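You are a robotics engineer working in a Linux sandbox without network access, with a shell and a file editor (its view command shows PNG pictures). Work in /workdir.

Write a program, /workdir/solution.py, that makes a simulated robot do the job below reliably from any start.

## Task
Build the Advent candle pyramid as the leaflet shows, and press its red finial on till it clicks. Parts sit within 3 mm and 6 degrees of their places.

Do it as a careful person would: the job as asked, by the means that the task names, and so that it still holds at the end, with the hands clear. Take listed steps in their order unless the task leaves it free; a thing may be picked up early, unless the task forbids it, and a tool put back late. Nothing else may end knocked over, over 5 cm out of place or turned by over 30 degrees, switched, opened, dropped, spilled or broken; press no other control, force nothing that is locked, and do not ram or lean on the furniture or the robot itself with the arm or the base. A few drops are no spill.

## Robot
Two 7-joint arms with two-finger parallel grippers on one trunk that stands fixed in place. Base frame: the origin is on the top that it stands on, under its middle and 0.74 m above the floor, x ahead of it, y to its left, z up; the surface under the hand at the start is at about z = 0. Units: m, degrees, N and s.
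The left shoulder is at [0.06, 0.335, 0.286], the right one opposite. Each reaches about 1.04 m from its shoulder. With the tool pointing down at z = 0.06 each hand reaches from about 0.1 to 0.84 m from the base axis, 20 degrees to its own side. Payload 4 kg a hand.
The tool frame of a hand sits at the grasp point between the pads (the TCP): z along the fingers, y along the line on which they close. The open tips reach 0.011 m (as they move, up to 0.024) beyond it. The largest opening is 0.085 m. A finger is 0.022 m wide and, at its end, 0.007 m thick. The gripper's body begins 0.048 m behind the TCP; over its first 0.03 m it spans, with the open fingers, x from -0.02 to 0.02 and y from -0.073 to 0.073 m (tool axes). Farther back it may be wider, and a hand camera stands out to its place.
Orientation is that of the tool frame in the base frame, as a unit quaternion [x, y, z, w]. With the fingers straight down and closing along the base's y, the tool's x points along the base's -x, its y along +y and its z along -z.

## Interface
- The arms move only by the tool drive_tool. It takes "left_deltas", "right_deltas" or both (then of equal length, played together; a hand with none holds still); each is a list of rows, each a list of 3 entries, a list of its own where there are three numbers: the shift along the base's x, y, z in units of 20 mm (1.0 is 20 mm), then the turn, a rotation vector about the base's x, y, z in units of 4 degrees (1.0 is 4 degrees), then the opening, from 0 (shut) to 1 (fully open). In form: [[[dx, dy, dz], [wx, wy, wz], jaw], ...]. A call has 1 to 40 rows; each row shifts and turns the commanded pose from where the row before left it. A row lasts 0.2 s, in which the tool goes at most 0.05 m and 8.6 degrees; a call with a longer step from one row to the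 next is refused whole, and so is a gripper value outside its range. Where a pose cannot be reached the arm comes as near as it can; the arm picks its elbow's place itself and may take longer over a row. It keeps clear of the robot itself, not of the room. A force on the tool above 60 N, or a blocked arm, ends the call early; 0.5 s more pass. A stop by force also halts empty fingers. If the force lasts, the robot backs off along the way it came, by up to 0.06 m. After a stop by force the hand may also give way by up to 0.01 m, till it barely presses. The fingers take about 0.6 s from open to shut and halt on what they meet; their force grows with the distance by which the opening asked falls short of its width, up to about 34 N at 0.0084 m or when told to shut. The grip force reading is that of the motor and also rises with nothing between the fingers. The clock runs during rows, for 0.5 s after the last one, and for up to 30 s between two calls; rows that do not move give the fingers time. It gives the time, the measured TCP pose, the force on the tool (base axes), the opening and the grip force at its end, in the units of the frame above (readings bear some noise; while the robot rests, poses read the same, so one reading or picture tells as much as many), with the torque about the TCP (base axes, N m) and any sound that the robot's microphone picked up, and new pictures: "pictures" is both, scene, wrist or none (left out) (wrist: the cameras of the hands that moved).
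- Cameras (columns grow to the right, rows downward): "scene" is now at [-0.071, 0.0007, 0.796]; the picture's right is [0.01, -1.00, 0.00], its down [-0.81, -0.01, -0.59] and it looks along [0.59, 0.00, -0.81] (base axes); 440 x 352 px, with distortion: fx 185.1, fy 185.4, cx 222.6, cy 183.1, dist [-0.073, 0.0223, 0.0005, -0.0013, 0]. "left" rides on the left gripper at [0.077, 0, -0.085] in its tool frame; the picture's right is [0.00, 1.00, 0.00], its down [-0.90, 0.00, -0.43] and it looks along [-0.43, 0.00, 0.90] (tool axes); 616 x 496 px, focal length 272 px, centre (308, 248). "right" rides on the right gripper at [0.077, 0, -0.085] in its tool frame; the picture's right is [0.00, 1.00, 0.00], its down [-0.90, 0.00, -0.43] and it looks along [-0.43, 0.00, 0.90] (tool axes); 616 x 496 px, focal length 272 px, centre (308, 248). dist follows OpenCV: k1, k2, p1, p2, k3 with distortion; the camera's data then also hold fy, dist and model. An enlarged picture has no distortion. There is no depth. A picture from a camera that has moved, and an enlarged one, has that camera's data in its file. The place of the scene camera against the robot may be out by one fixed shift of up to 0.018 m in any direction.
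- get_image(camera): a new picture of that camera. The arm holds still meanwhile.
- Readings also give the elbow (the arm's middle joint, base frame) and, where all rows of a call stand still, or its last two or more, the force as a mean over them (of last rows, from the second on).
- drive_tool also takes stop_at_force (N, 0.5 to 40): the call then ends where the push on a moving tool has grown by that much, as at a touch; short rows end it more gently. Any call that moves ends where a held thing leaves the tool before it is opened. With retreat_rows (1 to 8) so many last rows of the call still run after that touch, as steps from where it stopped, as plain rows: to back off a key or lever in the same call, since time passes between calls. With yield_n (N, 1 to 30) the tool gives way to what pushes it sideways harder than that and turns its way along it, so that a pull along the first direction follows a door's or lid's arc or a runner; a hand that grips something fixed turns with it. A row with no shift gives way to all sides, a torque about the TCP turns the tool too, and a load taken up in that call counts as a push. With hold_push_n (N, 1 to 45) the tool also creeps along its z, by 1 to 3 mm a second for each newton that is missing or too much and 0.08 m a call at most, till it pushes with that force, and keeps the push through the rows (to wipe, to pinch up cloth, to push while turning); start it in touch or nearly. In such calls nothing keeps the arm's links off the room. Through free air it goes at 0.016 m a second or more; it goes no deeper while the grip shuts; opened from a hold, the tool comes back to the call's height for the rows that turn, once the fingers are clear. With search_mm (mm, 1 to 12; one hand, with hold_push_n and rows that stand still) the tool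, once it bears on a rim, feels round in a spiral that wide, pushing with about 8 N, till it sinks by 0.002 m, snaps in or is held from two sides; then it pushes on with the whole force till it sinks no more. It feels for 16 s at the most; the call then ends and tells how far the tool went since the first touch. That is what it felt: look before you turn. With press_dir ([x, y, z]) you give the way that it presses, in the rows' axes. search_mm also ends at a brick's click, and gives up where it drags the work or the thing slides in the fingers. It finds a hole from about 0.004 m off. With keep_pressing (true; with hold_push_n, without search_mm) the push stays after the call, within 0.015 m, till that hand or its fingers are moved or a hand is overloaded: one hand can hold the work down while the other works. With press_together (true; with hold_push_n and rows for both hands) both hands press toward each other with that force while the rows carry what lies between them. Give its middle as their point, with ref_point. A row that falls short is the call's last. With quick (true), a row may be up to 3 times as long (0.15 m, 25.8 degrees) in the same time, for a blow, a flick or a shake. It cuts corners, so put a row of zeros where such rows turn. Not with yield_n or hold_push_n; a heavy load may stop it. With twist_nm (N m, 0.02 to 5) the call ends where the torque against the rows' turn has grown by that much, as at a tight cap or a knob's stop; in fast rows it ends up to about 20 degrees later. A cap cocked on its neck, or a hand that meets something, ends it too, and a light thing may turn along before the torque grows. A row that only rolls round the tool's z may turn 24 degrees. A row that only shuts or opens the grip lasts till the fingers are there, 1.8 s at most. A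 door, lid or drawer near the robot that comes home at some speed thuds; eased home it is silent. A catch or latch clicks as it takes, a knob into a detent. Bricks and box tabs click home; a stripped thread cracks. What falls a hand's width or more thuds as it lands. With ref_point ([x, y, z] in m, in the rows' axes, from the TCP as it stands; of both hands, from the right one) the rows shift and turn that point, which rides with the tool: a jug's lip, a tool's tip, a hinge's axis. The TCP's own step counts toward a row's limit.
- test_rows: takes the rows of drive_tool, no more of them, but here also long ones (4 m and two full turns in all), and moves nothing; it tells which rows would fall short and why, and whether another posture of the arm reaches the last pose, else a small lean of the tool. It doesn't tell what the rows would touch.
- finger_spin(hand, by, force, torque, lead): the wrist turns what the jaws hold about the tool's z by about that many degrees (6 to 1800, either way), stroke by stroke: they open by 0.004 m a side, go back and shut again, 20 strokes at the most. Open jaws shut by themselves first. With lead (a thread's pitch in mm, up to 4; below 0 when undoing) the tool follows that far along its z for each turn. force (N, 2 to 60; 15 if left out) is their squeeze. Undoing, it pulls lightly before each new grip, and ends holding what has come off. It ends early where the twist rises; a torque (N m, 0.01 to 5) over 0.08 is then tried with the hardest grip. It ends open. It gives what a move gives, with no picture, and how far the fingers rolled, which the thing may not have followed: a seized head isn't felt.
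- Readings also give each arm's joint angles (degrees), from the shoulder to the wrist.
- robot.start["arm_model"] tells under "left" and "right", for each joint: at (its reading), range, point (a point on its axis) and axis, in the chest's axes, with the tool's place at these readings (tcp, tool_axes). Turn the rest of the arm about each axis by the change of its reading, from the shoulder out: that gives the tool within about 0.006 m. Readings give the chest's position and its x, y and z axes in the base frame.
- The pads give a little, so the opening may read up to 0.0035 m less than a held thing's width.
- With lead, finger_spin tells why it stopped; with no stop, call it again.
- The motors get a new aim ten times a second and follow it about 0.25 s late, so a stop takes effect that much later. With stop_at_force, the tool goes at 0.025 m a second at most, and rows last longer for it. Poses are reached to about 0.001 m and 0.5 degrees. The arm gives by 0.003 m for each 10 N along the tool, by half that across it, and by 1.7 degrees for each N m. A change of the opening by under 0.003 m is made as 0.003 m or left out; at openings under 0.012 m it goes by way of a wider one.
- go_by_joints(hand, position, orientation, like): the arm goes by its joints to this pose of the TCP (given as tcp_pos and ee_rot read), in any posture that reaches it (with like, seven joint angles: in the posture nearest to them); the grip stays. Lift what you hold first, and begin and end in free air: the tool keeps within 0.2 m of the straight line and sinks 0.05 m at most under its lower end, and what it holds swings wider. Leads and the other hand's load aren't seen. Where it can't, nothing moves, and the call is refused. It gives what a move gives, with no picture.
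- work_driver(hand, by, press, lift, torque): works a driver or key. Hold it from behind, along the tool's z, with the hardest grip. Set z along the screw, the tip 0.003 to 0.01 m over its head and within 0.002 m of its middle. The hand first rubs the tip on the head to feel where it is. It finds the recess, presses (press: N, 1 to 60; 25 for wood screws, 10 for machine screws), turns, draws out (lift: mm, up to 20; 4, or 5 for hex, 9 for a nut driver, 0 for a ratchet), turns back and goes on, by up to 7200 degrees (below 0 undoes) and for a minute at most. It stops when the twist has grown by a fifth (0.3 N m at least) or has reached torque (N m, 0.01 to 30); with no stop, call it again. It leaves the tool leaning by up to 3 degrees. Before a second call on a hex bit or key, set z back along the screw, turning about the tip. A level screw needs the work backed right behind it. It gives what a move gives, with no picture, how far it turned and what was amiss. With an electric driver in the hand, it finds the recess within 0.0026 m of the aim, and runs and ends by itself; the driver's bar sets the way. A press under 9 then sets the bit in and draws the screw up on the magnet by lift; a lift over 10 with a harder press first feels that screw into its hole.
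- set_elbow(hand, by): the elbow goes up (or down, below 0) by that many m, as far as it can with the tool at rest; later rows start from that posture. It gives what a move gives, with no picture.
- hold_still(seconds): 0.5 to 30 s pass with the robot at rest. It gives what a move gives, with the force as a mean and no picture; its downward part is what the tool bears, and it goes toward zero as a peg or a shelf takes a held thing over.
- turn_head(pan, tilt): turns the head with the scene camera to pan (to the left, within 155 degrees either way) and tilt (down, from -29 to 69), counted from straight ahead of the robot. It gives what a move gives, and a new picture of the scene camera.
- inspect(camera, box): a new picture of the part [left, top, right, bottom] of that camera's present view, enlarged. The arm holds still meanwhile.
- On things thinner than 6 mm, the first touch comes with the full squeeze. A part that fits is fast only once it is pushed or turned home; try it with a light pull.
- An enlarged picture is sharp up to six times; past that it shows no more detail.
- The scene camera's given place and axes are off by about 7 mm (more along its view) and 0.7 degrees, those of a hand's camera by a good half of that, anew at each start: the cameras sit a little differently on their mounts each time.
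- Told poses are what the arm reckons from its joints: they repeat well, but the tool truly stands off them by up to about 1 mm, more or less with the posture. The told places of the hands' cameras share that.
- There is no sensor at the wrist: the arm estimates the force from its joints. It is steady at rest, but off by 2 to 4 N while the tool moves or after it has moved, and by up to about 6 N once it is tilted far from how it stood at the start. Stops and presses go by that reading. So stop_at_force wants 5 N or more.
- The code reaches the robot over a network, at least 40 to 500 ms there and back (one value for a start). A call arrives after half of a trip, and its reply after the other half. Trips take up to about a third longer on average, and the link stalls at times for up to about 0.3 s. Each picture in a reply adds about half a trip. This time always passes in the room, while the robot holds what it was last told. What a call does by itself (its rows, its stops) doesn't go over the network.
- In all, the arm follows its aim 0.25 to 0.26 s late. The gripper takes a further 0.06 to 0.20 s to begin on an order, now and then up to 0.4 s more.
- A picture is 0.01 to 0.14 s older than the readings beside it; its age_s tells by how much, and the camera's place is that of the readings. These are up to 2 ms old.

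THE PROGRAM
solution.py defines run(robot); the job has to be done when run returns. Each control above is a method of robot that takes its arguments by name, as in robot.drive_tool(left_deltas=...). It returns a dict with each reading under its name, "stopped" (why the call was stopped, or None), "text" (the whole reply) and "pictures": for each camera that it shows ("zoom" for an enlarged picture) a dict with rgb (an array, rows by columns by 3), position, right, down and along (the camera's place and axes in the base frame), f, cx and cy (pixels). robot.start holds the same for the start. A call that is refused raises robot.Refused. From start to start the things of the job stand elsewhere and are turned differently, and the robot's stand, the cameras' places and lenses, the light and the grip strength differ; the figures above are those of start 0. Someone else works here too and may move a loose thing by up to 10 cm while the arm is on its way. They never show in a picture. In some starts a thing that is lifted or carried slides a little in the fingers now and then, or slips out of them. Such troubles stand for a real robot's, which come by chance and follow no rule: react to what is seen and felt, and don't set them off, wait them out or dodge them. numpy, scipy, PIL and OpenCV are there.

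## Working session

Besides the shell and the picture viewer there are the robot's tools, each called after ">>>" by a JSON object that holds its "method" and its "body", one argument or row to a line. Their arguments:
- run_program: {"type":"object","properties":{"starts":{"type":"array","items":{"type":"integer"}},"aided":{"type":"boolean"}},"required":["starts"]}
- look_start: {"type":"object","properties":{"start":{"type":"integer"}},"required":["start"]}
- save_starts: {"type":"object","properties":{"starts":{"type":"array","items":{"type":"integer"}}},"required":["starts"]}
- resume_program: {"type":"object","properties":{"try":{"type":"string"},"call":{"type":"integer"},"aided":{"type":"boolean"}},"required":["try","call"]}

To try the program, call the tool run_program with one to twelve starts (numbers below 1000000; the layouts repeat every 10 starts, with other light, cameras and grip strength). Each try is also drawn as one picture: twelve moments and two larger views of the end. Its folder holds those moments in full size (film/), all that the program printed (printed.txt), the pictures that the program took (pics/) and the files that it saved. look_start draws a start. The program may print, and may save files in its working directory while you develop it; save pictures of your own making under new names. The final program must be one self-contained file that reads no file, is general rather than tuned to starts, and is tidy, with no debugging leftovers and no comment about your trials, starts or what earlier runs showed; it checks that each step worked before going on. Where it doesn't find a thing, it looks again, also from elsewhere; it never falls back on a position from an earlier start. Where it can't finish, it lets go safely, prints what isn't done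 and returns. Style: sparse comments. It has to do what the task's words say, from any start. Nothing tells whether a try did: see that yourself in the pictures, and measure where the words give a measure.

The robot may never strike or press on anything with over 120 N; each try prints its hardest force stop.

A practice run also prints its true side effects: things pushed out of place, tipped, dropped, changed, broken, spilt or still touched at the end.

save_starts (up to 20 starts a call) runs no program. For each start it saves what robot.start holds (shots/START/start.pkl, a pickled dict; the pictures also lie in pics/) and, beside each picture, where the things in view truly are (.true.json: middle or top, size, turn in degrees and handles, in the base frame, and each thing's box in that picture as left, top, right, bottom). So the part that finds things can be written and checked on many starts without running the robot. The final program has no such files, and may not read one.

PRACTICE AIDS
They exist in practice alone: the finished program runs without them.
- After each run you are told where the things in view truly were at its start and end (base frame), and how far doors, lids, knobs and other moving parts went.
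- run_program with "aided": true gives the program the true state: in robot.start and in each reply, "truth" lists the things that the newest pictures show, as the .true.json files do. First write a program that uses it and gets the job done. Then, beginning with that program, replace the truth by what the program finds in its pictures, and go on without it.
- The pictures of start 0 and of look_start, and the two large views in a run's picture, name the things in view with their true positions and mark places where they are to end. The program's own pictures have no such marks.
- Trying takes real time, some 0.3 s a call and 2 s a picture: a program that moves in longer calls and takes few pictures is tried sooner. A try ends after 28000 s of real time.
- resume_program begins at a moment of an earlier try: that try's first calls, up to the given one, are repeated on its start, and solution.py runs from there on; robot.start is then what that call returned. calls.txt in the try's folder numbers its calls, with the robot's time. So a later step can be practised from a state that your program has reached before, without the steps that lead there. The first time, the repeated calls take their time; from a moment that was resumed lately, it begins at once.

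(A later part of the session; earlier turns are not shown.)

```bash
cd /workdir && cat dev/job.py
```

```text
# ---------------------------------------------------------------- the job

class Job:
    def __init__(self, robot):
        self.hands = [Hand(robot, "left"), Hand(robot, "right")]
        self.active, self.base, self.parts = None, None, []

    # ------------------------------------------------------------ moving about

    def cloud(self, without=()):
        return np.concatenate([np.zeros((0, 3))] + [apply(p.T, p.kind.shape.cloud) for p in self.parts if p not in without])

    def travel(self, hand, goal, yaw):
        """Rises till the way is clear, crosses over while turning, and comes down."""
        start, boxes, cloud = hand.aim, hand.boxes(), self.cloud([hand.part])
        n = int(max(dist(start[:2, 3], goal[:2, 3]) / 20, abs(yaw - hand.yaw) / 15)) + 1
        way = [tool(start[:3, 3] + (goal - start)[:3, 3] * k / n, hand.yaw + (yaw - hand.yaw) * k / n) for k in range(n + 1)]
        floor = BASE_TOP + 15 + boxes[:, 1, 2].max()
        low = lambda T, z: frame((*T[:2, 3], max(z, T[2, 3])), T[:3, :3])
        z = next((z for z in np.arange(floor, 400, 10) if all(clearance(boxes, low(T, z), cloud) > 14 for T in way)), 400)
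        hand.yaw = yaw
        stopped = hand.go(*[low(T, z) for T in way], goal)
        if stopped or dist(hand.p, goal[:3, 3]) > 4:
            raise Trouble(f"the {hand.name} hand did not get there: {stopped}")

    def move(self, hand, p, yaw):
        self.travel(hand, tool(p, yaw), yaw)

    def use(self, hand):
        for other in self.hands:
            if other is not hand and self.active is not hand:
                self.move(other, (450, 400 * other.side, 300), 120 * other.side)
        self.active = hand
        return hand

    def best_yaw(self, hand, yaws, pose, gap, without):
        boxes, cloud = hand_boxes(gap), self.cloud(without)
        yaws = [y for y in yaws if hand.can_turn_to(y)]
        if not yaws:
            raise Trouble("the wrist cannot turn that far")
        return max(yaws, key=lambda y: min(clearance(boxes, pose(y), cloud), 14) - abs(y - 180 * hand.side) / 40)

    # ------------------------------------------------------------ finding things

    def find_base(self, hand, view):
        T, rim = search([view], BASE_RIM, [upright(480, 0, BASE_TOP)], grid(260, 4), 4)
        T, holes = search([view], BASE, spun(T, range(-45, 45, 3)), grid(8, 2), 2)
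        return T if rim > 0.45 and holes > 0.3 else None

    def calibrate(self, hand):
        """Finds how the camera truly sits on the hand, from the base's holes seen from several sides."""
        seen = []

        def misfit(x):
            T, mount, out = upright(x[6], x[7], BASE_TOP, x[8]), screw(x), []
            for view, spot, uv in seen:
                view.T, X = view.told @ mount, apply(T, spot)
                out.append((view.project(X) - uv) / view.scale(X))
            return np.append(out, x[:6] * [0.03, 0.03, 0.03, 0.3, 0.3, 0.3])

        for yaw, rise, back, aside in ((45, 190, 0, 0), (90, 110, 50, 0), (135, 170, 30, -60), (180, 90, 50, 0),
                                       (180, 190, 0, 60), (260, 100, 50, 0), (225, 150, 0, 0)):
            yaw *= hand.side
            self.move(hand, self.base[:3, 3] + [*(polar(back, yaw) + polar(aside, yaw + 90)), rise], yaw)
            view = hand.look(self.base[:3, 3], 190)
            T, score = search([view], BASE, spun(self.base, (-2, 0, 2)), grid(16, 1.5), 1.5, hand.hidden)
            T, share = fit([view], BASE, T, (9, 9, 9, 2, 2, 5), hidden=hand.hidden)
            for *spot, r in BASE_HOLES:
                U, good = fit([view], hole(r), T @ frame(spot), (1, 1, 0, 0, 0, 0), (1.0, 0.8), hand.hidden)
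                uv = view.project(U[:3, 3])
                if good > 0.65 and view.shows(uv, 15):
                    seen.append((view, spot, uv))
            best = least_squares(misfit, [0] * 6 + [*self.base[:2, 3], yaw_of(self.base)], loss="soft_l1", f_scale=0.2)
            hand.mount, self.base = screw(best.x), upright(*best.x[6:8], BASE_TOP, best.x[8])
        print('cal', hand.name, round(score, 2), round(share, 2), len(seen), best.x.round(2), np.sqrt(np.mean(best.fun ** 2)).round(3))

    def survey(self, hand):
        s, views = hand.side, []
        for x, y, yaw in ((490, 400, 180), (500, 200, 20)):
            self.move(hand, (x, s * y, 300), s * yaw)
            views.append(hand.look())
        corner, far_corner = (290, min(110 * s, 540 * s)), (680, max(110 * s, 540 * s))
        return [(score, Part(kind, T)) for kind in KINDS for T, score in sweep(views, kind, corner, far_corner)]

    def take_stock(self, sightings):
        for score, part in sorted(sightings, key=lambda s: -s[0]):
            kind = part.kind
            free = all(dist(part.T[:2, 3], p.T[:2, 3]) > max(kind.radius, p.kind.radius) + 5 for p in self.parts)
            if score > 0.4 and free and sum(p.kind is kind for p in self.parts) < kind.count:
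                self.parts.append(part)
        print('found', len(self.parts), ' '.join('%s %.2f' % (p.kind.name[:3], s) for s, p in sorted(sightings, key=lambda s: -s[0]) if p in self.parts))

    def measure(self, hand, part, radius=7):
        """Looks at a standing part from where the hand is, and corrects its pose."""
        kind = part.kind
        view = hand.look(part.at(kind.height / 2), 2 * kind.radius + 0.45 * kind.height + 2 * radius + 8)
        yaws = {TURNTABLE: range(-60, 60, 3), CROSS: range(-6, 7), FAN: range(-6, 7)}.get(kind, [0])
        T, score = search([view], kind.shape, spun(part.T, yaws), grid(radius, 1), 1, hand.hidden)
        T, share = fit([view], kind.shape, T, (3, 3, 0.1, 0.1, 0.1, 3 if len(yaws) > 1 else 0), hidden=hand.hidden)
        print(' measure', kind.name, T[:3, 3], 'moved', T[:3, 3] - part.T[:3, 3], 'tilt %.1f yaw %.1f score %.2f share %.2f' % (tilt_of(T), yaw_of(T), score, share))
        keep(view, kind.name + '_measure', pose=T, tool=hand.T, gap=hand.gap)
        if score < 0.25:
            raise Trouble(f"the {kind.name} is not where it was")
        part.T = T
        return view

    def check_grip(self, hand):
        """Looks at the held part and corrects its pose in the fingers."""
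        kind = hand.part.kind
        view = hand.look(apply(hand.T @ hand.grip, (0, 0, kind.height / 2)), 2 * kind.radius + 0.55 * kind.height + 16)
        view.T = LENS @ hand.mount
        spins = range(-14, 15, 2) if kind in (TURNTABLE, CROSS, FAN) else [0]
        G, score = search([view], kind.shape, spun(hand.grip, spins), np.zeros((1, 3)), 1, hand.hidden)
        G, share = fit([view], kind.shape, G, (0.02, 1, 3, 0.1, 1, 3 if len(spins) > 1 else 0), hidden=hand.hidden)
        if kind is SINGER:
            face = facing(view, G)
            G = G if face is None else face
        d = G @ inv(hand.grip)
        print(' grip', G[:3, 3], 'moved', G[:3, 3] - hand.grip[:3, 3], Rotation.from_matrix(d[:3, :3]).as_rotvec(degrees=True), 'score %.2f share %.2f gap %.1f' % (score, share, hand.gap))
        keep(view, kind.name + '_grip', pose=G, before=hand.grip, gap=hand.gap)
        hand.grip = frame((0, G[1, 3] - hand.grip[1, 3], 0)) @ hand.grip @ upright(0, 0, 0, yaw_of(inv(hand.grip) @ G))

    # ------------------------------------------------------------ handling parts

    def pick(self, hand, part, goal):
        kind, opening = part.kind, part.kind.width + 14
        grasp = lambda yaw: tool(part.at(kind.tip + reach(kind.width)), yaw)
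        hover = lambda yaw: frame((0, 0, max(kind.height - kind.tip + 15, 45))) @ grasp(yaw)
        if kind is CROSS:
            yaws = yaw_of(part.T) + np.arange(-315, 360, 90)
        else:
            yaws = np.arange(-270, 271, 15)
        yaw = self.best_yaw(hand, yaws, grasp, opening, [part])
        hand.jaw = opening / 85
        self.travel(hand, hover(yaw), yaw)
        view = self.measure(hand, part)
        if kind is SINGER:
            face = facing(view, part.T)
            if face is None:
                raise Trouble("no face")
            part.T = face
            change = yaw_of(goal) - yaw_of(face)
            yaws = [y for y in np.arange(-270, 271, 10) if abs(wrap(y + 180 - yaw_of(face))) <= 45
                    and any(hand.can_turn_to(y + change + k - 10) and hand.can_turn_to(y + change + k + 10) for k in (-360, 0, 360))]
            yaw = self.best_yaw(hand, yaws, grasp, opening, [part])
        elif kind is CROSS:
            yaw += wrap(yaw_of(part.T) + 45 - yaw, 90)
        hand.go(hover(yaw), frame((0, 0, 12)) @ grasp(yaw), step=20, rest=0)
        if hand.home_in((0, 0, 0), grasp(yaw)[:3, 3], (2, 0), stop_at_force=10):
            raise Trouble(f"the fingers met something beside the {kind.name}")
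        hand.open_to(0, rest=2)
        print(' closed yaw %.0f gap %.1f' % (yaw, hand.gap), hand.force, 'off', hand.p - grasp(yaw)[:3, 3])
        if abs(hand.gap - kind.width) > 5:
            raise Trouble(f"the fingers did not close on the {kind.name}")
        hand.part, hand.grip = part, inv(hand.T) @ part.T
        self.check_grip(hand)
        hand.shift((0, 0, 20), step=7, rest=0)

    def place(self, hand, goal, mark, lift=50):
        part, kind = hand.part, hand.part.kind
        offset = yaw_of(goal @ inv(hand.grip) @ frame(R=DOWN))
        yaws = offset + np.arange(-360, 361, kind.period or 15)
        seated = lambda yaw: goal @ upright(0, 0, 0, yaw - offset) @ inv(hand.grip)
        yaw = self.best_yaw(hand, yaws, seated, kind.width + 10, [part])
        above = frame((0, 0, max(lift, kind.gates[0] + 20))) @ seated(yaw)
        self.travel(hand, above @ frame((-kind.aside[0], kind.aside[1] * hand.side, 0)), yaw)

        view = hand.look(goal[:3, 3], 190 if kind is CROSS else 50)
        T, score = search([view], mark, spun(goal, range(-3, 4) if kind is CROSS else [0]), grid(6, 0.7), 0.7, hand.hidden)
        T, share = fit([view], mark, T, (3, 3, 0.1, 0, 0, 3 if kind is CROSS else 0), hidden=hand.hidden)
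        print(' seat yaw %.0f' % yaw, T[:3, 3], 'moved', T[:3, 3] - goal[:3, 3], 'score %.2f share %.2f' % (score, share))
        keep(view, kind.name + '_seat', pose=T, tool=hand.T, gap=hand.gap, grip=hand.grip)
        if score < 0.25:
            raise Trouble(f"the seat of the {kind.name} is not where it was")
        goal = T
        if any(kind.aside):
            hand.go(above)
        self.check_grip(hand)
        if kind.period:
            spin = yaw_of(goal @ inv(hand.grip) @ frame(R=DOWN))
            yaw += wrap(spin - yaw, kind.period)
        offset = yaw_of(goal @ inv(hand.grip) @ frame(R=DOWN))

        hand.go(frame((0, 0, kind.gates[0] + 5)) @ seated(yaw), step=15, rest=0)
        heights = [g + h for g in kind.gates for h in (2.5, 0.5)] + [-0.5]
        stopped = hand.home_in(hand.grip[:3, 3], goal[:3, 3], heights, stop_at_force=6)
        left = apply(hand.T @ hand.grip, (0, 0, 0)) - goal[:3, 3]
        print(' insert left', left, hand.force, bool(stopped))
        if left[2] > 2.5 and kind is not FINIAL:
            keep(hand.look(), kind.name + '_stuck')
            hand.drive([[[0, 0, 0], [0, 0, 0], 0.0]] * 3, hold_push_n=8, search_mm=4)
            left = apply(hand.T @ hand.grip, (0, 0, 0)) - goal[:3, 3]
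            print(' searched', left, hand.force)
        if left[2] > 2.5:
            keep(hand.look(), kind.name + '_stuck')
            raise Trouble(f"the {kind.name} did not go in")
        part.T, part.seated = goal @ upright(0, 0, 0, yaw - offset), True
        hand.part = None
        hand.open_to(kind.width + 12, rest=2)
        hand.shift((0, 0, max(kind.height - kind.tip + 15, 45)), step=12)
        self.measure(hand, part, 3)

    def press(self, hand, part):
        hand.open_to(0)
        finger, top = (0, 3.5, reach(0)), part.at(part.kind.height)
        hand.home_in(finger, top, (8, 4), stop_at_force=6)
        rest = hand.force[2]
        while hand.force[2] - rest < 50:
            off = top - apply(hand.T, finger)
            hand.shift((*np.clip(off[:2], -0.7, 0.7), -1.5), rest=0)
            print(' press', -off, hand.force)
            if "snap" in hand.reply["text"] or off[2] > 10:
                break
        hand.shift((0, 0, 45), step=6)
        hand.open_to(30)
        self.measure(hand, part)

    def put(self, kind, goal, mark):
        part = min((p for p in self.parts if p.kind is kind and not p.seated), key=lambda p: dist(p.T[:2, 3], goal[:2, 3]))
        print(kind.name, 't', self.hands[0].reply['time'], self.hands[1].reply['time'])
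        hand = self.use(self.hands[0] if part.T[1, 3] > self.base[1, 3] else self.hands[1])
        self.pick(hand, part, goal)
        self.place(hand, goal, mark)
        return part

    def build(self):
        for hand in self.hands:
            if self.base is None:
                self.base = self.find_base(hand, View(hand.picture, hand.p, hand.mount))
        sightings = []
        for hand in self.hands:
            self.use(hand)
            self.calibrate(hand)
            sightings += self.survey(hand)
        self.take_stock(sightings)
        on_base = lambda r, a, z=0: self.base @ upright(*polar(r, a), z)
        level = lambda part, r, a, z: upright(*apply(part.T, (*polar(r, a), z)), yaw_of(part.T) + a)
        holders = [self.put(HOLDER, on_base(80, a), hole(4.3)) for a in (45, 135, -45, -135)]
        turntable = self.put(TURNTABLE, on_base(0, 0), hole(3.5))
        for a in (0, 120, 240):
            self.put(SINGER, level(turntable, 32, a, 9.6), hole(3.5))
        for holder in holders[::-1]:
            self.put(CANDLE, level(holder, 0, 0, 3), CUP)
        for a in (90, 0, 180, -90):
            self.put(PILLAR, on_base(68, a), hole(4.3))
        shaft = self.put(SHAFT, level(turntable, 0, 0, 31.6), HUB)
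        self.put(CROSS, on_base(0, 0, 121), POSTS)
        fan = self.put(FAN, on_base(0, 0, 144.6) @ upright(0, 0, 0, 90), SPINDLE)
        finial = self.put(FINIAL, level(fan, 0, 0, 30), CAP)
        self.press(self.active, finial)
        h = self.active
        for yaw in (90, 180):
            self.move(h, self.base[:3, 3] + [*polar(60, yaw + 180), 270], yaw)
            keep(h.look(self.base[:3, 3] + [0, 0, 110], 260), 'final', base=self.base)
        self.move(self.active, (450, 300 * self.active.side, 320), 180 * self.active.side)
        print('Done')


def run(robot):
    job = Job(spy(robot))
    try:
        job.build()
    except Trouble as trouble:
        print("Not done:", trouble)
        keep(job.active.look(), 'end')
```

View /workdir/start0/pics/000_scene.png

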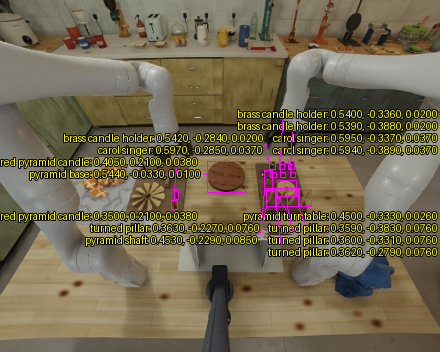

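```bash
cd /workdir && cat dev/tools.py dev/show.py; ls runs; ls runs/017_start0 | head -20; ls v | head -80
```

```text
import pickle, sys, cv2, numpy as np
np.set_printoptions(precision=2, suppress=True, linewidth=200)
def loadmod(*files):
    g = {}
    exec(''.join(open('/workdir/' + f).read() for f in files), g)
    return g
def load(g, f):
    d = pickle.load(open(f if f.endswith('.pkl') else f + '.pkl', 'rb'))
    T = d['T']
    if 'png' in d: d['rgb'] = cv2.imdecode(d.pop('png'), 1)
    v = g['View'](dict(right=T[:3, 0], down=T[:3, 1], along=T[:3, 2], position=T[:3, 3] / 1000, f=d['f'], cx=d['centre'][0] + .5, cy=d['centre'][1] + .5, rgb=d['rgb']), np.zeros(3), np.eye(4))
    v.T = T; v.told = d.get('told')
    v.extra = d
    return v
def rectify(v, axis, z0, z1, w, k, t=None):
    a = np.array([axis[0], axis[1], 0.])
    n = a - v.eye; n[2] = 0; n /= np.linalg.norm(n)
    if t is None: t = np.array([n[1], -n[0], 0])
    s = np.arange(-w * k, w * k) / k; z = np.arange(z1 * k, z0 * k, -1) / k
    X = a + s[None, :, None] * t + z[:, None, None] * np.array([0, 0, 1.])
    im = cv2.remap(v.rgb, v.project(X).astype('f4'), None, cv2.INTER_CUBIC)[..., ::-1]
    im = np.clip(255 * (np.maximum(im, 0) / 255.) ** 0.75, 0, 255).astype('u1').copy()
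    for zi in range(z0, z1):
        if zi % (5 if k > 5 else 10) == 0:
            y = int((z1 - zi) * k); cv2.line(im, (0, y), (20 if zi % 10 == 0 else 10, y), (255, 255, 0), 1)
            if zi % 10 == 0: cv2.putText(im, str(zi), (22, y + 4), 0, 0.4, (255, 255, 0), 1)
    for si in range(-w, w + 1):
        if si % (5 if k > 5 else 10) == 0:
            x = int((si + w) * k); cv2.line(im, (x, 0), (x, 24 if si == 0 else 10), (255, 255, 0), 1); cv2.line(im, (x, im.shape[0] - (24 if si == 0 else 10)), (x, im.shape[0]), (255, 255, 0), 1)
    return im
def cat(ims):
    H = max(i.shape[0] for i in ims)
    return np.hstack([np.pad(i, ((0, H - i.shape[0]), (0, 4), (0, 0))) for i in ims])
def vcat(ims):
    W = max(i.shape[1] for i in ims)
    return np.vstack([np.pad(i, ((0, 4), (0, W - i.shape[1]), (0, 0))) for i in ims])
def draw(g, v, items, k=1, hidden=None, label=None):
    im = cv2.resize(v.rgb.astype('u1')[..., ::-1], None, fx=k, fy=k, interpolation=cv2.INTER_CUBIC).copy()
    for shape, T in items:
        _, uv, _ = g['outline'](v, shape, T, hidden=hidden)
        for p in (uv + .5) * k - .5:
            cv2.circle(im, tuple(np.round(np.clip(p, -1e4, 1e4) * 16).astype(int).tolist()), 12, (0, 255, 0), -1, cv2.LINE_AA, 4)
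    if label: cv2.putText(im, label, (4, 16), 0, 0.5, (255, 255, 0), 1)
    return im
import sys, glob, os; sys.path.insert(0,'/workdir/dev')
from tools import *
g=loadmod('dev/core.py','dev/shapes.py','dev/hand.py')
globals().update(g)
K={k.name:k for k in KINDS}
MARK=dict(holder=hole(4.3),turntable=hole(3.5),singer=hole(3.5),candle=CUP,pillar=hole(4.3),shaft=HUB,cross=POSTS,fan=SPINDLE,finial=CAP)
def picture(f,k=1):
    v=load(g,f); n=os.path.basename(f)[:-4].split('_')
    items=[]
    if 'pose' in v.extra and n[1] in K: items=[(MARK[n[1]] if n[2]=='seat' else K[n[1]].shape,v.extra['pose'])]
    v.rgb=255*(v.rgb/255)**.8
    return draw(g,v,items,k=k,label='_'.join(n))
if __name__=='__main__':
    run=glob.glob('/workdir/runs/%03d_*'%int(sys.argv[1].split(':')[0])+(sys.argv[1].split(':')[1] if ':' in sys.argv[1] else ''))[0]
    fs=[f for p in sys.argv[2:] for f in sorted(glob.glob(f'{run}/*{p}*.pkl'))]
    cols=2 if len(fs)<=4 else 3 if len(fs)<=9 else 4
    k=min(1,1300/cols/616)
    ims=[picture(f,k) for f in fs]
    cv2.imwrite('/workdir/v/sv.png',vcat([cat(ims[i:i+cols]) for i in range(0,len(ims),cols)]))
002_start1
003_start0
004_start0
005_start0
006_start0
007_start0
008_start0
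009_start0
010_start0
010_start3
011_start0
012_start0
013_start0
013_start15
013_start2
013_start8
014_start1
015_start1
016_start1
017_start0
017_start2
017_start3
017_start4
018_start3
040_holder_measure.pkl
045_holder_grip.pkl
048_holder_seat.pkl
049_holder_grip.pkl
056_holder_measure.pkl
058_holder_measure.pkl
063_holder_grip.pkl
066_holder_seat.pkl
067_holder_grip.pkl
074_holder_measure.pkl
076_holder_measure.pkl
081_holder_grip.pkl
084_holder_seat.pkl
085_holder_grip.pkl
092_holder_measure.pkl
094_holder_measure.pkl
099_holder_grip.pkl
102_holder_seat.pkl
103_holder_grip.pkl
110_holder_measure.pkl
a.png
b.png
leaf0.png
scenes.png
sv.png
t.png
```

```bash
cd /workdir && ls runs/017_start0 | grep -v pkl; ls runs/017_start0/film runs/017_start0/pics | head -40; cat runs/017_start0/printed.txt | head -30; grep -E "^(cal|found|holder|turntable|singer|candle|pillar|shaft|cross|fan|finial)" runs/017_start0/log.txt
```

```text
calls.txt
film
film.png
log.txt
pics
printed.txt
solution.py
runs/017_start0/film:
00_0s.png
01_28s.png
02_80s.png
03_123s.png
04_154s.png
05_214s.png
06_268s.png
07_376s.png
08_465s.png
09_584s.png
10_812s.png
11_871s.png

runs/017_start0/pics:
000_left.json
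000_left.png
000_right.json
000_right.png
000_scene.json
000_scene.png
004_zoom.json
004_zoom.png
006_zoom.json
006_zoom.png
009_zoom.json
009_zoom.png
011_zoom.json
011_zoom.png
014_zoom.json
014_zoom.png
016_zoom.json
016_zoom.png
019_zoom.json
019_zoom.png
022_left.json
022_left.png
025_left.json
025_left.png
030_zoom.json
Done
cal left 0.85 0.91 56 [  1.98   1.13   0.58   0.17  -0.08   0.22 543.26 -32.88 -13.93] 0.162
cal right 0.86 0.83 56 [  0.52  -1.34   2.52  -0.61  -0.32  -0.3  543.84 -33.2  -14.19] 0.142
found 20 fan 0.76 can 0.74 can 0.68 can 0.68 can 0.66 tur 0.65 hol 0.64 hol 0.64 pil 0.64 hol 0.63 fin 0.63 sin 0.62 sin 0.61 pil 0.60 cro 0.59 pil 0.59 hol 0.58 sin 0.58 pil 0.56 sha 0.48
holder t 61.0 100.6
holder t 61.0 148.9
holder t 61.0 181.4
holder t 61.0 213.6
turntable t 61.0 245.7
singer t 61.0 281.4
singer t 61.0 313.3
singer t 61.0 346.0
candle t 61.0 379.5
candle t 418.4 388.8
candle t 451.3 388.8
candle t 486.5 388.8
pillar t 521.0 388.8
pillar t 527.6 561.9
pillar t 527.6 596.6
pillar t 527.6 631.0
shaft t 527.6 666.1
cross t 527.6 698.3
fan t 745.2 704.3
finial t 785.1 704.3
```

View /workdir/v/leaf0.png

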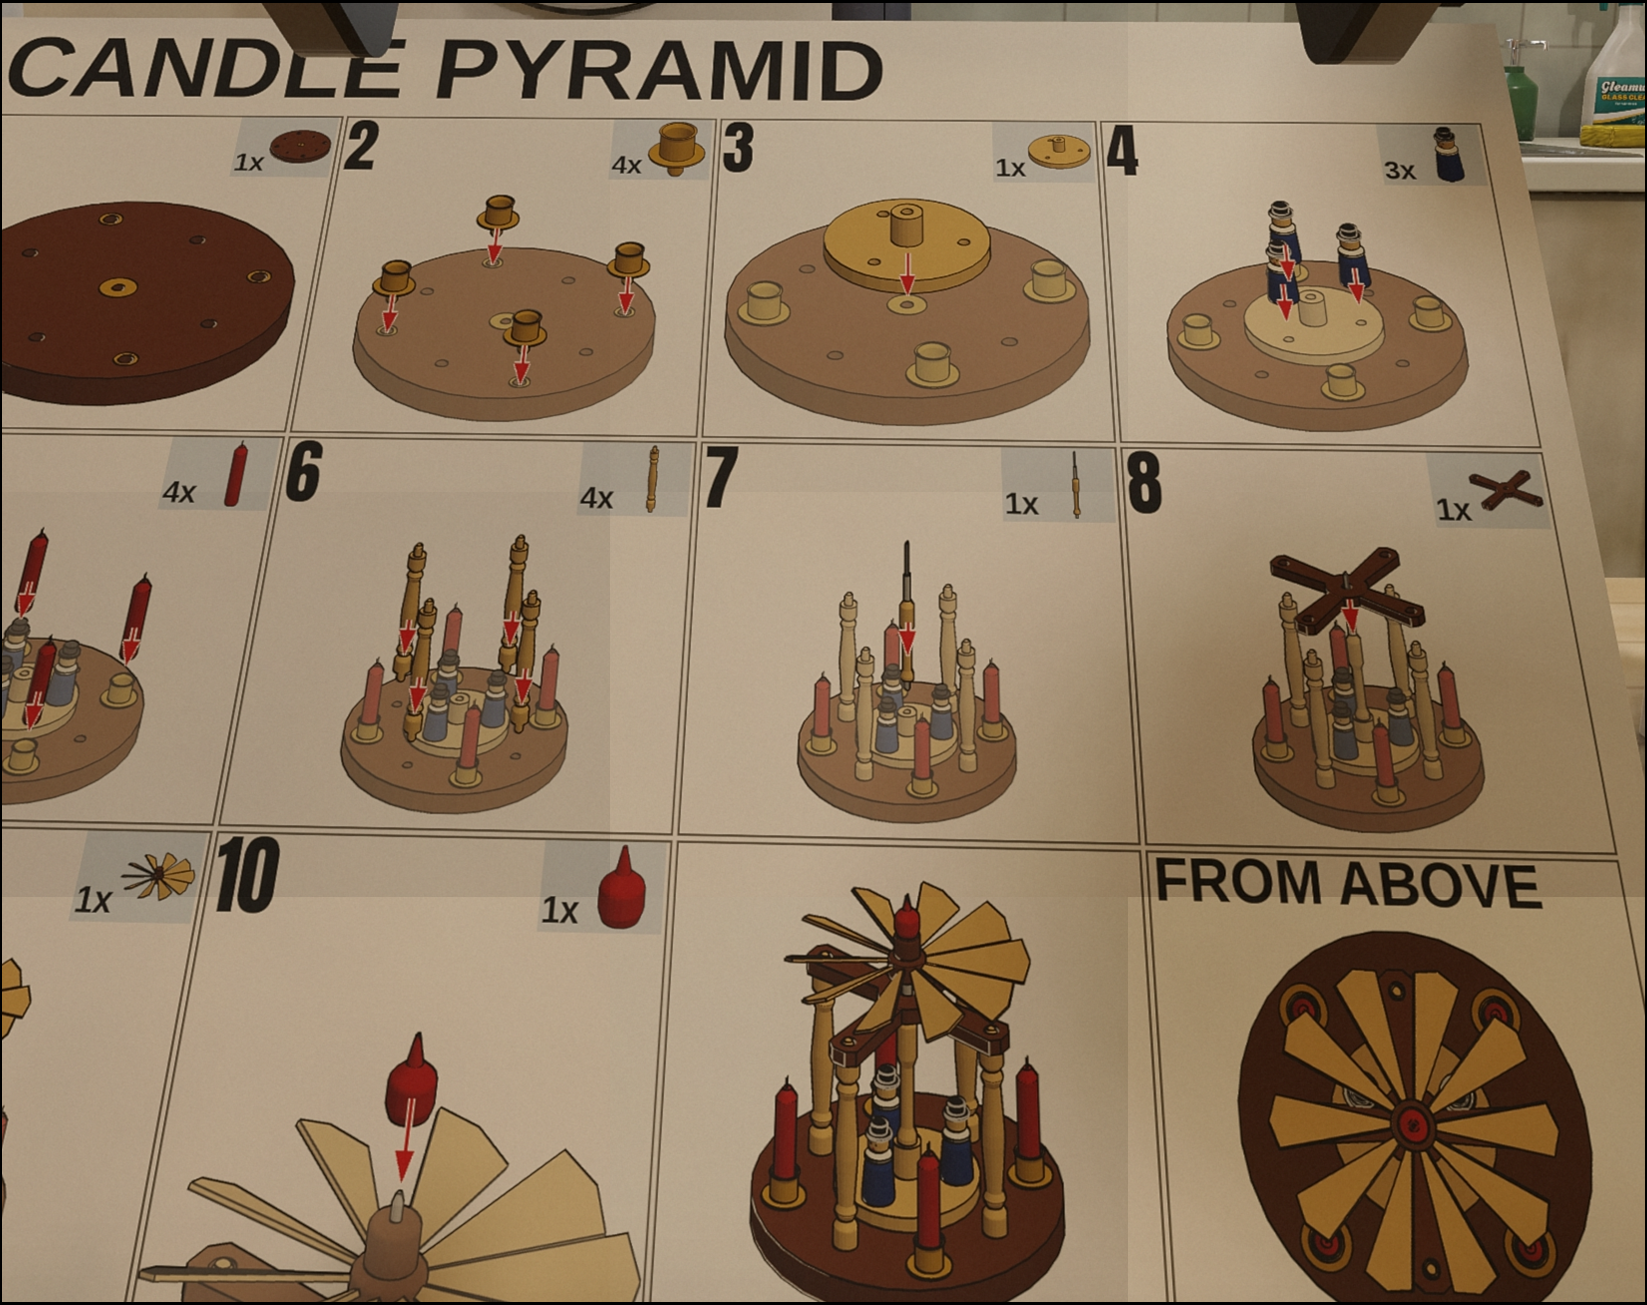

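```bash
cd /workdir && for s in 0 2 3 4; do echo == $s; sed -n '/^shaft/,/^fan/p' runs/017_start$s/log.txt | grep -vE "^   home (2|0) " | cut -c1-200; done; python3 dev/show.py 17:3 shaft_measure cross_seat cross_stuck
```

```text
== 0
shaft t 527.6 666.1
 measure shaft [ 452.71 -229.06   15.01] moved [ 0.71 -1.06  0.01] tilt 0.0 yaw 0.0 score 0.60 share 0.76
 closed yaw -180 gap 7.1 [ 0.9 -1.   2.4] off [ 0.13  0.63 -0.01]
 grip [  0.26  -0.03 109.95] moved [ 0.   -0.37 -1.35] [-0.25 -0.85 -0.  ] score 0.57 share 0.68 gap 7.1
 seat yaw -179 [544.44 -33.09  51.62] moved [ 0.21  0.44 -0.02] score 0.75 share 0.81
 grip [  0.26  -0.26 110.9 ] moved [-0.   -0.24 -0.4 ] [-0.13 -0.43 -0.  ] score 0.50 share 0.68 gap 7.1
   home 14.5 [-0.19 -0.04 15.19]
   home 12.5 [ 0.51  0.06 12.69]
   home -0.5 [-0.19 -0.34 -1.01]
 insert left [-0.19 -0.34 -1.01] [ 0.5 -0.1  2. ] False
 measure shaft [544.6  -33.19  51.61] moved [ 0.16 -0.1  -0.01] tilt 0.1 yaw 0.9 score 0.47 share 0.68
cross t 527.6 698.3
 measure cross [536.13 267.59  26.26] moved [ 2.13 -2.41 -0.04] tilt 0.0 yaw 0.1 score 0.78 share 0.70
 closed yaw 135 gap 44.9 [-0.6 -1.2  1.2] off [ 0.28 -0.1   0.72]
 grip [-0.25 -0.11 23.19] moved [ 0.   -0.14  0.75] [-0.04  0.1   0.03] score 0.76 share 0.84 gap 44.9
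 seat yaw 211 [543.21 -33.12 140.96] moved [-0.63  0.08 -0.04] score 0.60 share 0.52
 grip [-0.25 -0.2  23.21] moved [ 0.   -0.09  0.77] [-0.03 -0.17 -0.03] score 0.68 share 0.74 gap 44.9
   home 63.1 [ 0.7  -0.32 63.6 ]
   home 61.1 [-0.1   0.28 61.4 ]
   home 26.1 [ 0.1  -0.32 25.  ]
   home 24.1 [ 0.1  -0.42 24.1 ]
   home 13.1 [ 0.3   0.98 13.1 ]
   home 11.1 [-0.7  -0.72 11.5 ]
   home -0.5 [ 0.7   0.78 -0.3 ]
 insert left [ 0.7   0.78 -0.3 ] [0.4 0.3 0.4] False
 measure cross [544.31 -32.2  140.92] moved [ 1.1   0.92 -0.04] tilt 0.0 yaw 76.3 score 0.75 share 0.79
fan t 745.2 704.3
== 2
shaft t 519.2 652.5
 measure shaft [ 462.52 -228.26   15.01] moved [ 0.52 -0.26  0.01] tilt 0.1 yaw 0.0 score 0.58 share 0.83
 closed yaw -180 gap 7.0 [-0.7  2.7  0.7] off [ 0.42 -0.04  0.29]
 grip [ -0.48  -0.21 111.79] moved [0.   0.03 0.2 ] [ 0.08  0.01 -0.  ] score 0.62 share 0.78 gap 7.0
 seat yaw -187 [551.13 -13.54  51.61] moved [ 0.85  0.43 -0.02] score 0.76 share 0.82
 grip [ -0.48  -0.11 111.89] moved [0.  0.1 0.3] [0.01 0.07 0.  ] score 0.55 share 0.76 gap 7.0
   home 14.5 [ 0.58 -0.17 14.5 ]
   home 12.5 [-0.02  0.03 12.5 ]
   home -0.5 [-0.42  0.13 -0.6 ]
 insert left [-0.42  0.13 -0.6 ] [ 0.6  2.5 -0.1] False
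 measure shaft [551.26 -13.27  51.61] moved [ 0.12  0.27 -0.01] tilt 0.2 yaw -7.1 score 0.48 share 0.75
cross t 519.2 683.4
 measure cross [536.23 267.16  26.25] moved [-1.77 -2.84 -0.05] tilt 0.0 yaw -0.1 score 0.80 share 0.86
 closed yaw 135 gap 44.8 [-0.3 -1.8  2. ] off [0.56 0.23 0.73]
 grip [-0.24  0.37 23.36] moved [ 0.   -0.3   0.92] [-0.01  0.09  0.18] score 0.72 share 0.72 gap 44.8
 seat yaw 218 [550.51 -14.3  141.01] moved [ 0.28 -0.29  0.01] score 0.61 share 0.42
 grip [-0.24  0.27 23.34] moved [ 0.   -0.1   0.89] [-0.02 -0.28 -0.03] score 0.63 share 0.71 gap 44.8
   home 63.1 [ 0.45 -0.18 62.84]
   home 61.1 [ 0.15  0.02 61.44]
   home 26.1 [-0.05 -0.18 25.44]
   home 24.1 [-0.25 -0.08 24.04]
   home 13.1 [-0.15  0.12 13.24]
   home 11.1 [-0.05  0.22 10.94]
   home -0.5 [ 0.36 -0.12 -0.66]
 insert left [ 0.36 -0.12 -0.66] [ 0.2 -0.9  0.1] False
 measure cross [551.85 -13.51 140.97] moved [ 1.34  0.79 -0.05] tilt 0.0 yaw 82.8 score 0.73 share 0.81
fan t 728.7 689.4
== 3
shaft t 408.5 507.9
 measure shaft [ 467.01 -243.1    15.01] moved [-0.99  0.9   0.01] tilt 0.0 yaw -0.0 score 0.65 share 0.81
 closed yaw -180 gap 7.0 [ 0.7 -0.1  0.6] off [-0.68  0.55  0.39]
 grip [  0.61   0.23 110.35] moved [ 0.   -0.37 -1.34] [ 0.05 -0.77  0.  ] score 0.57 share 0.65 gap 7.0
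 seat yaw -178 [518.82 -49.73  51.62] moved [ 0.19  0.13 -0.01] score 0.71 share 0.80
 grip [  0.61   0.11 110.63] moved [-0.   -0.12 -1.06] [ 0.11 -0.64  0.  ] score 0.51 share 0.63 gap 7.0
   home 14.5 [ 0.13 -0.39 14.59]
   home 12.5 [-0.07  0.61 12.29]
   home -0.5 [ 0.53  0.01 -0.71]
 insert left [ 0.53  0.01 -0.71] [-1.9 -0.3 -0.1] False
 measure shaft [519.78 -49.67  51.61] moved [ 0.96  0.07 -0.01] tilt 0.1 yaw 2.6 score 0.49 share 0.71
cross t 408.5 531.0
 measure cross [534.41 262.1   26.24] moved [ 0.41  0.1  -0.06] tilt 0.0 yaw 1.2 score 0.77 share 0.85
 closed yaw 136 gap 44.9 [ 0.1 -2.2  0.4] off [ 0.49 -0.12  0.64]
 grip [-0.44 -0.27 23.42] moved [ 0.   -0.49  1.06] [-0.05  0.3   0.24] score 0.72 share 0.71 gap 44.9
 seat yaw 139 [518.31 -49.98 141.03] moved [-0.2   0.01  0.03] score 0.62 share 0.47
 grip [-0.44 -0.4  23.53] moved [ 0.   -0.14  1.17] [-0.01  0.43 -0.04] score 0.58 share 0.65 gap 44.9
   home 63.1 [ 0.16  0.1  62.8 ]
   home 61.1 [-0.94 -0.9  61.9 ]
   home 26.1 [ 0.66  0.7  25.9 ]
   home 24.1 [-0.74 -0.2  24.4 ]
   [368 drive_tool] stopped in row 5 (left hand): the force on the tool changed by as much as was asked; the commanded pose now lies on the row's line, as far along as the tool got
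 insert left [ 0.76 -0.5  21.9 ] [-0.4 -0.4  1.3] True
   [370 drive_tool] the left tool went since the first touch: [-0.001, 0.0003, 0.0]
 searched [ 0.4  -0.13 21.9 ] [-0.9 -0.5  7.8]
Not done: the cross did not go in
== 4
shaft t 456.6 591.4
 measure shaft [ 453.26 -232.03   15.01] moved [-0.74 -0.03  0.01] tilt 0.1 yaw -0.0 score 0.67 share 0.84
 closed yaw -180 gap 7.2 [-0.2  1.3  0.3] off [-0.15  0.06  0.39]
 grip [  0.06  -0.32 110.57] moved [ 0.   -0.01 -1.12] [-0.04 -0.46 -0.  ] score 0.62 share 0.69 gap 7.2
 seat yaw -179 [506.23 -34.64  51.61] moved [ 0.34  0.94 -0.02] score 0.78 share 0.82
 grip [  0.06  -0.13 110.87] moved [-0.    0.19 -0.82] [-0.15 -0.33 -0.  ] score 0.52 share 0.65 gap 7.2
   home 14.5 [-0.2   0.04 14.1 ]
   home 12.5 [ 1.   -0.16 13.3 ]
   home -0.5 [-0.3   0.24 -0.9 ]
 insert left [-0.3   0.24 -0.9 ] [ 0.1 -0.3 -0.6] False
 measure shaft [506.71 -34.26  51.6 ] moved [ 0.48  0.38 -0.01] tilt 0.1 yaw 0.9 score 0.43 share 0.71
cross t 456.6 618.9
 measure cross [533.92 265.88  26.27] moved [-0.08 -0.12 -0.03] tilt 0.1 yaw 3.5 score 0.79 share 0.87
 closed yaw 138 gap 44.6 [ 0.9 -0.3 -0.2] off [ 0.06 -0.18  1.21]
 grip [-0.    0.02 23.87] moved [0.   0.17 0.94] [-0.02 -0.14 -0.07] score 0.73 share 0.75 gap 44.6
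 seat yaw 210 [506.67 -33.46 140.99] moved [ 0.97  1.63 -0.01] score 0.58 share 0.42
 grip [-0.    0.12 24.03] moved [0.   0.09 1.1 ] [-0.02 -0.1  -0.05] score 0.66 share 0.68 gap 44.6
   home 63.1 [-0.83  0.13 62.98]
   home 61.1 [ 0.57  0.43 61.48]
   home 26.1 [-0.23 -0.47 25.38]
   home 24.1 [-0.03 -0.27 23.98]
   home 13.1 [ 0.67  0.53 13.28]
   home 11.1 [-0.83 -0.27 11.18]
   home -0.5 [ 0.16  0.28 -0.62]
 insert left [ 0.16  0.28 -0.62] [ 0.7 -0.1 -0.3] False
 measure cross [507.66 -32.81 140.94] moved [ 0.99  0.65 -0.06] tilt 0.0 yaw 75.7 score 0.75 share 0.78
fan t 659.4 624.3
```

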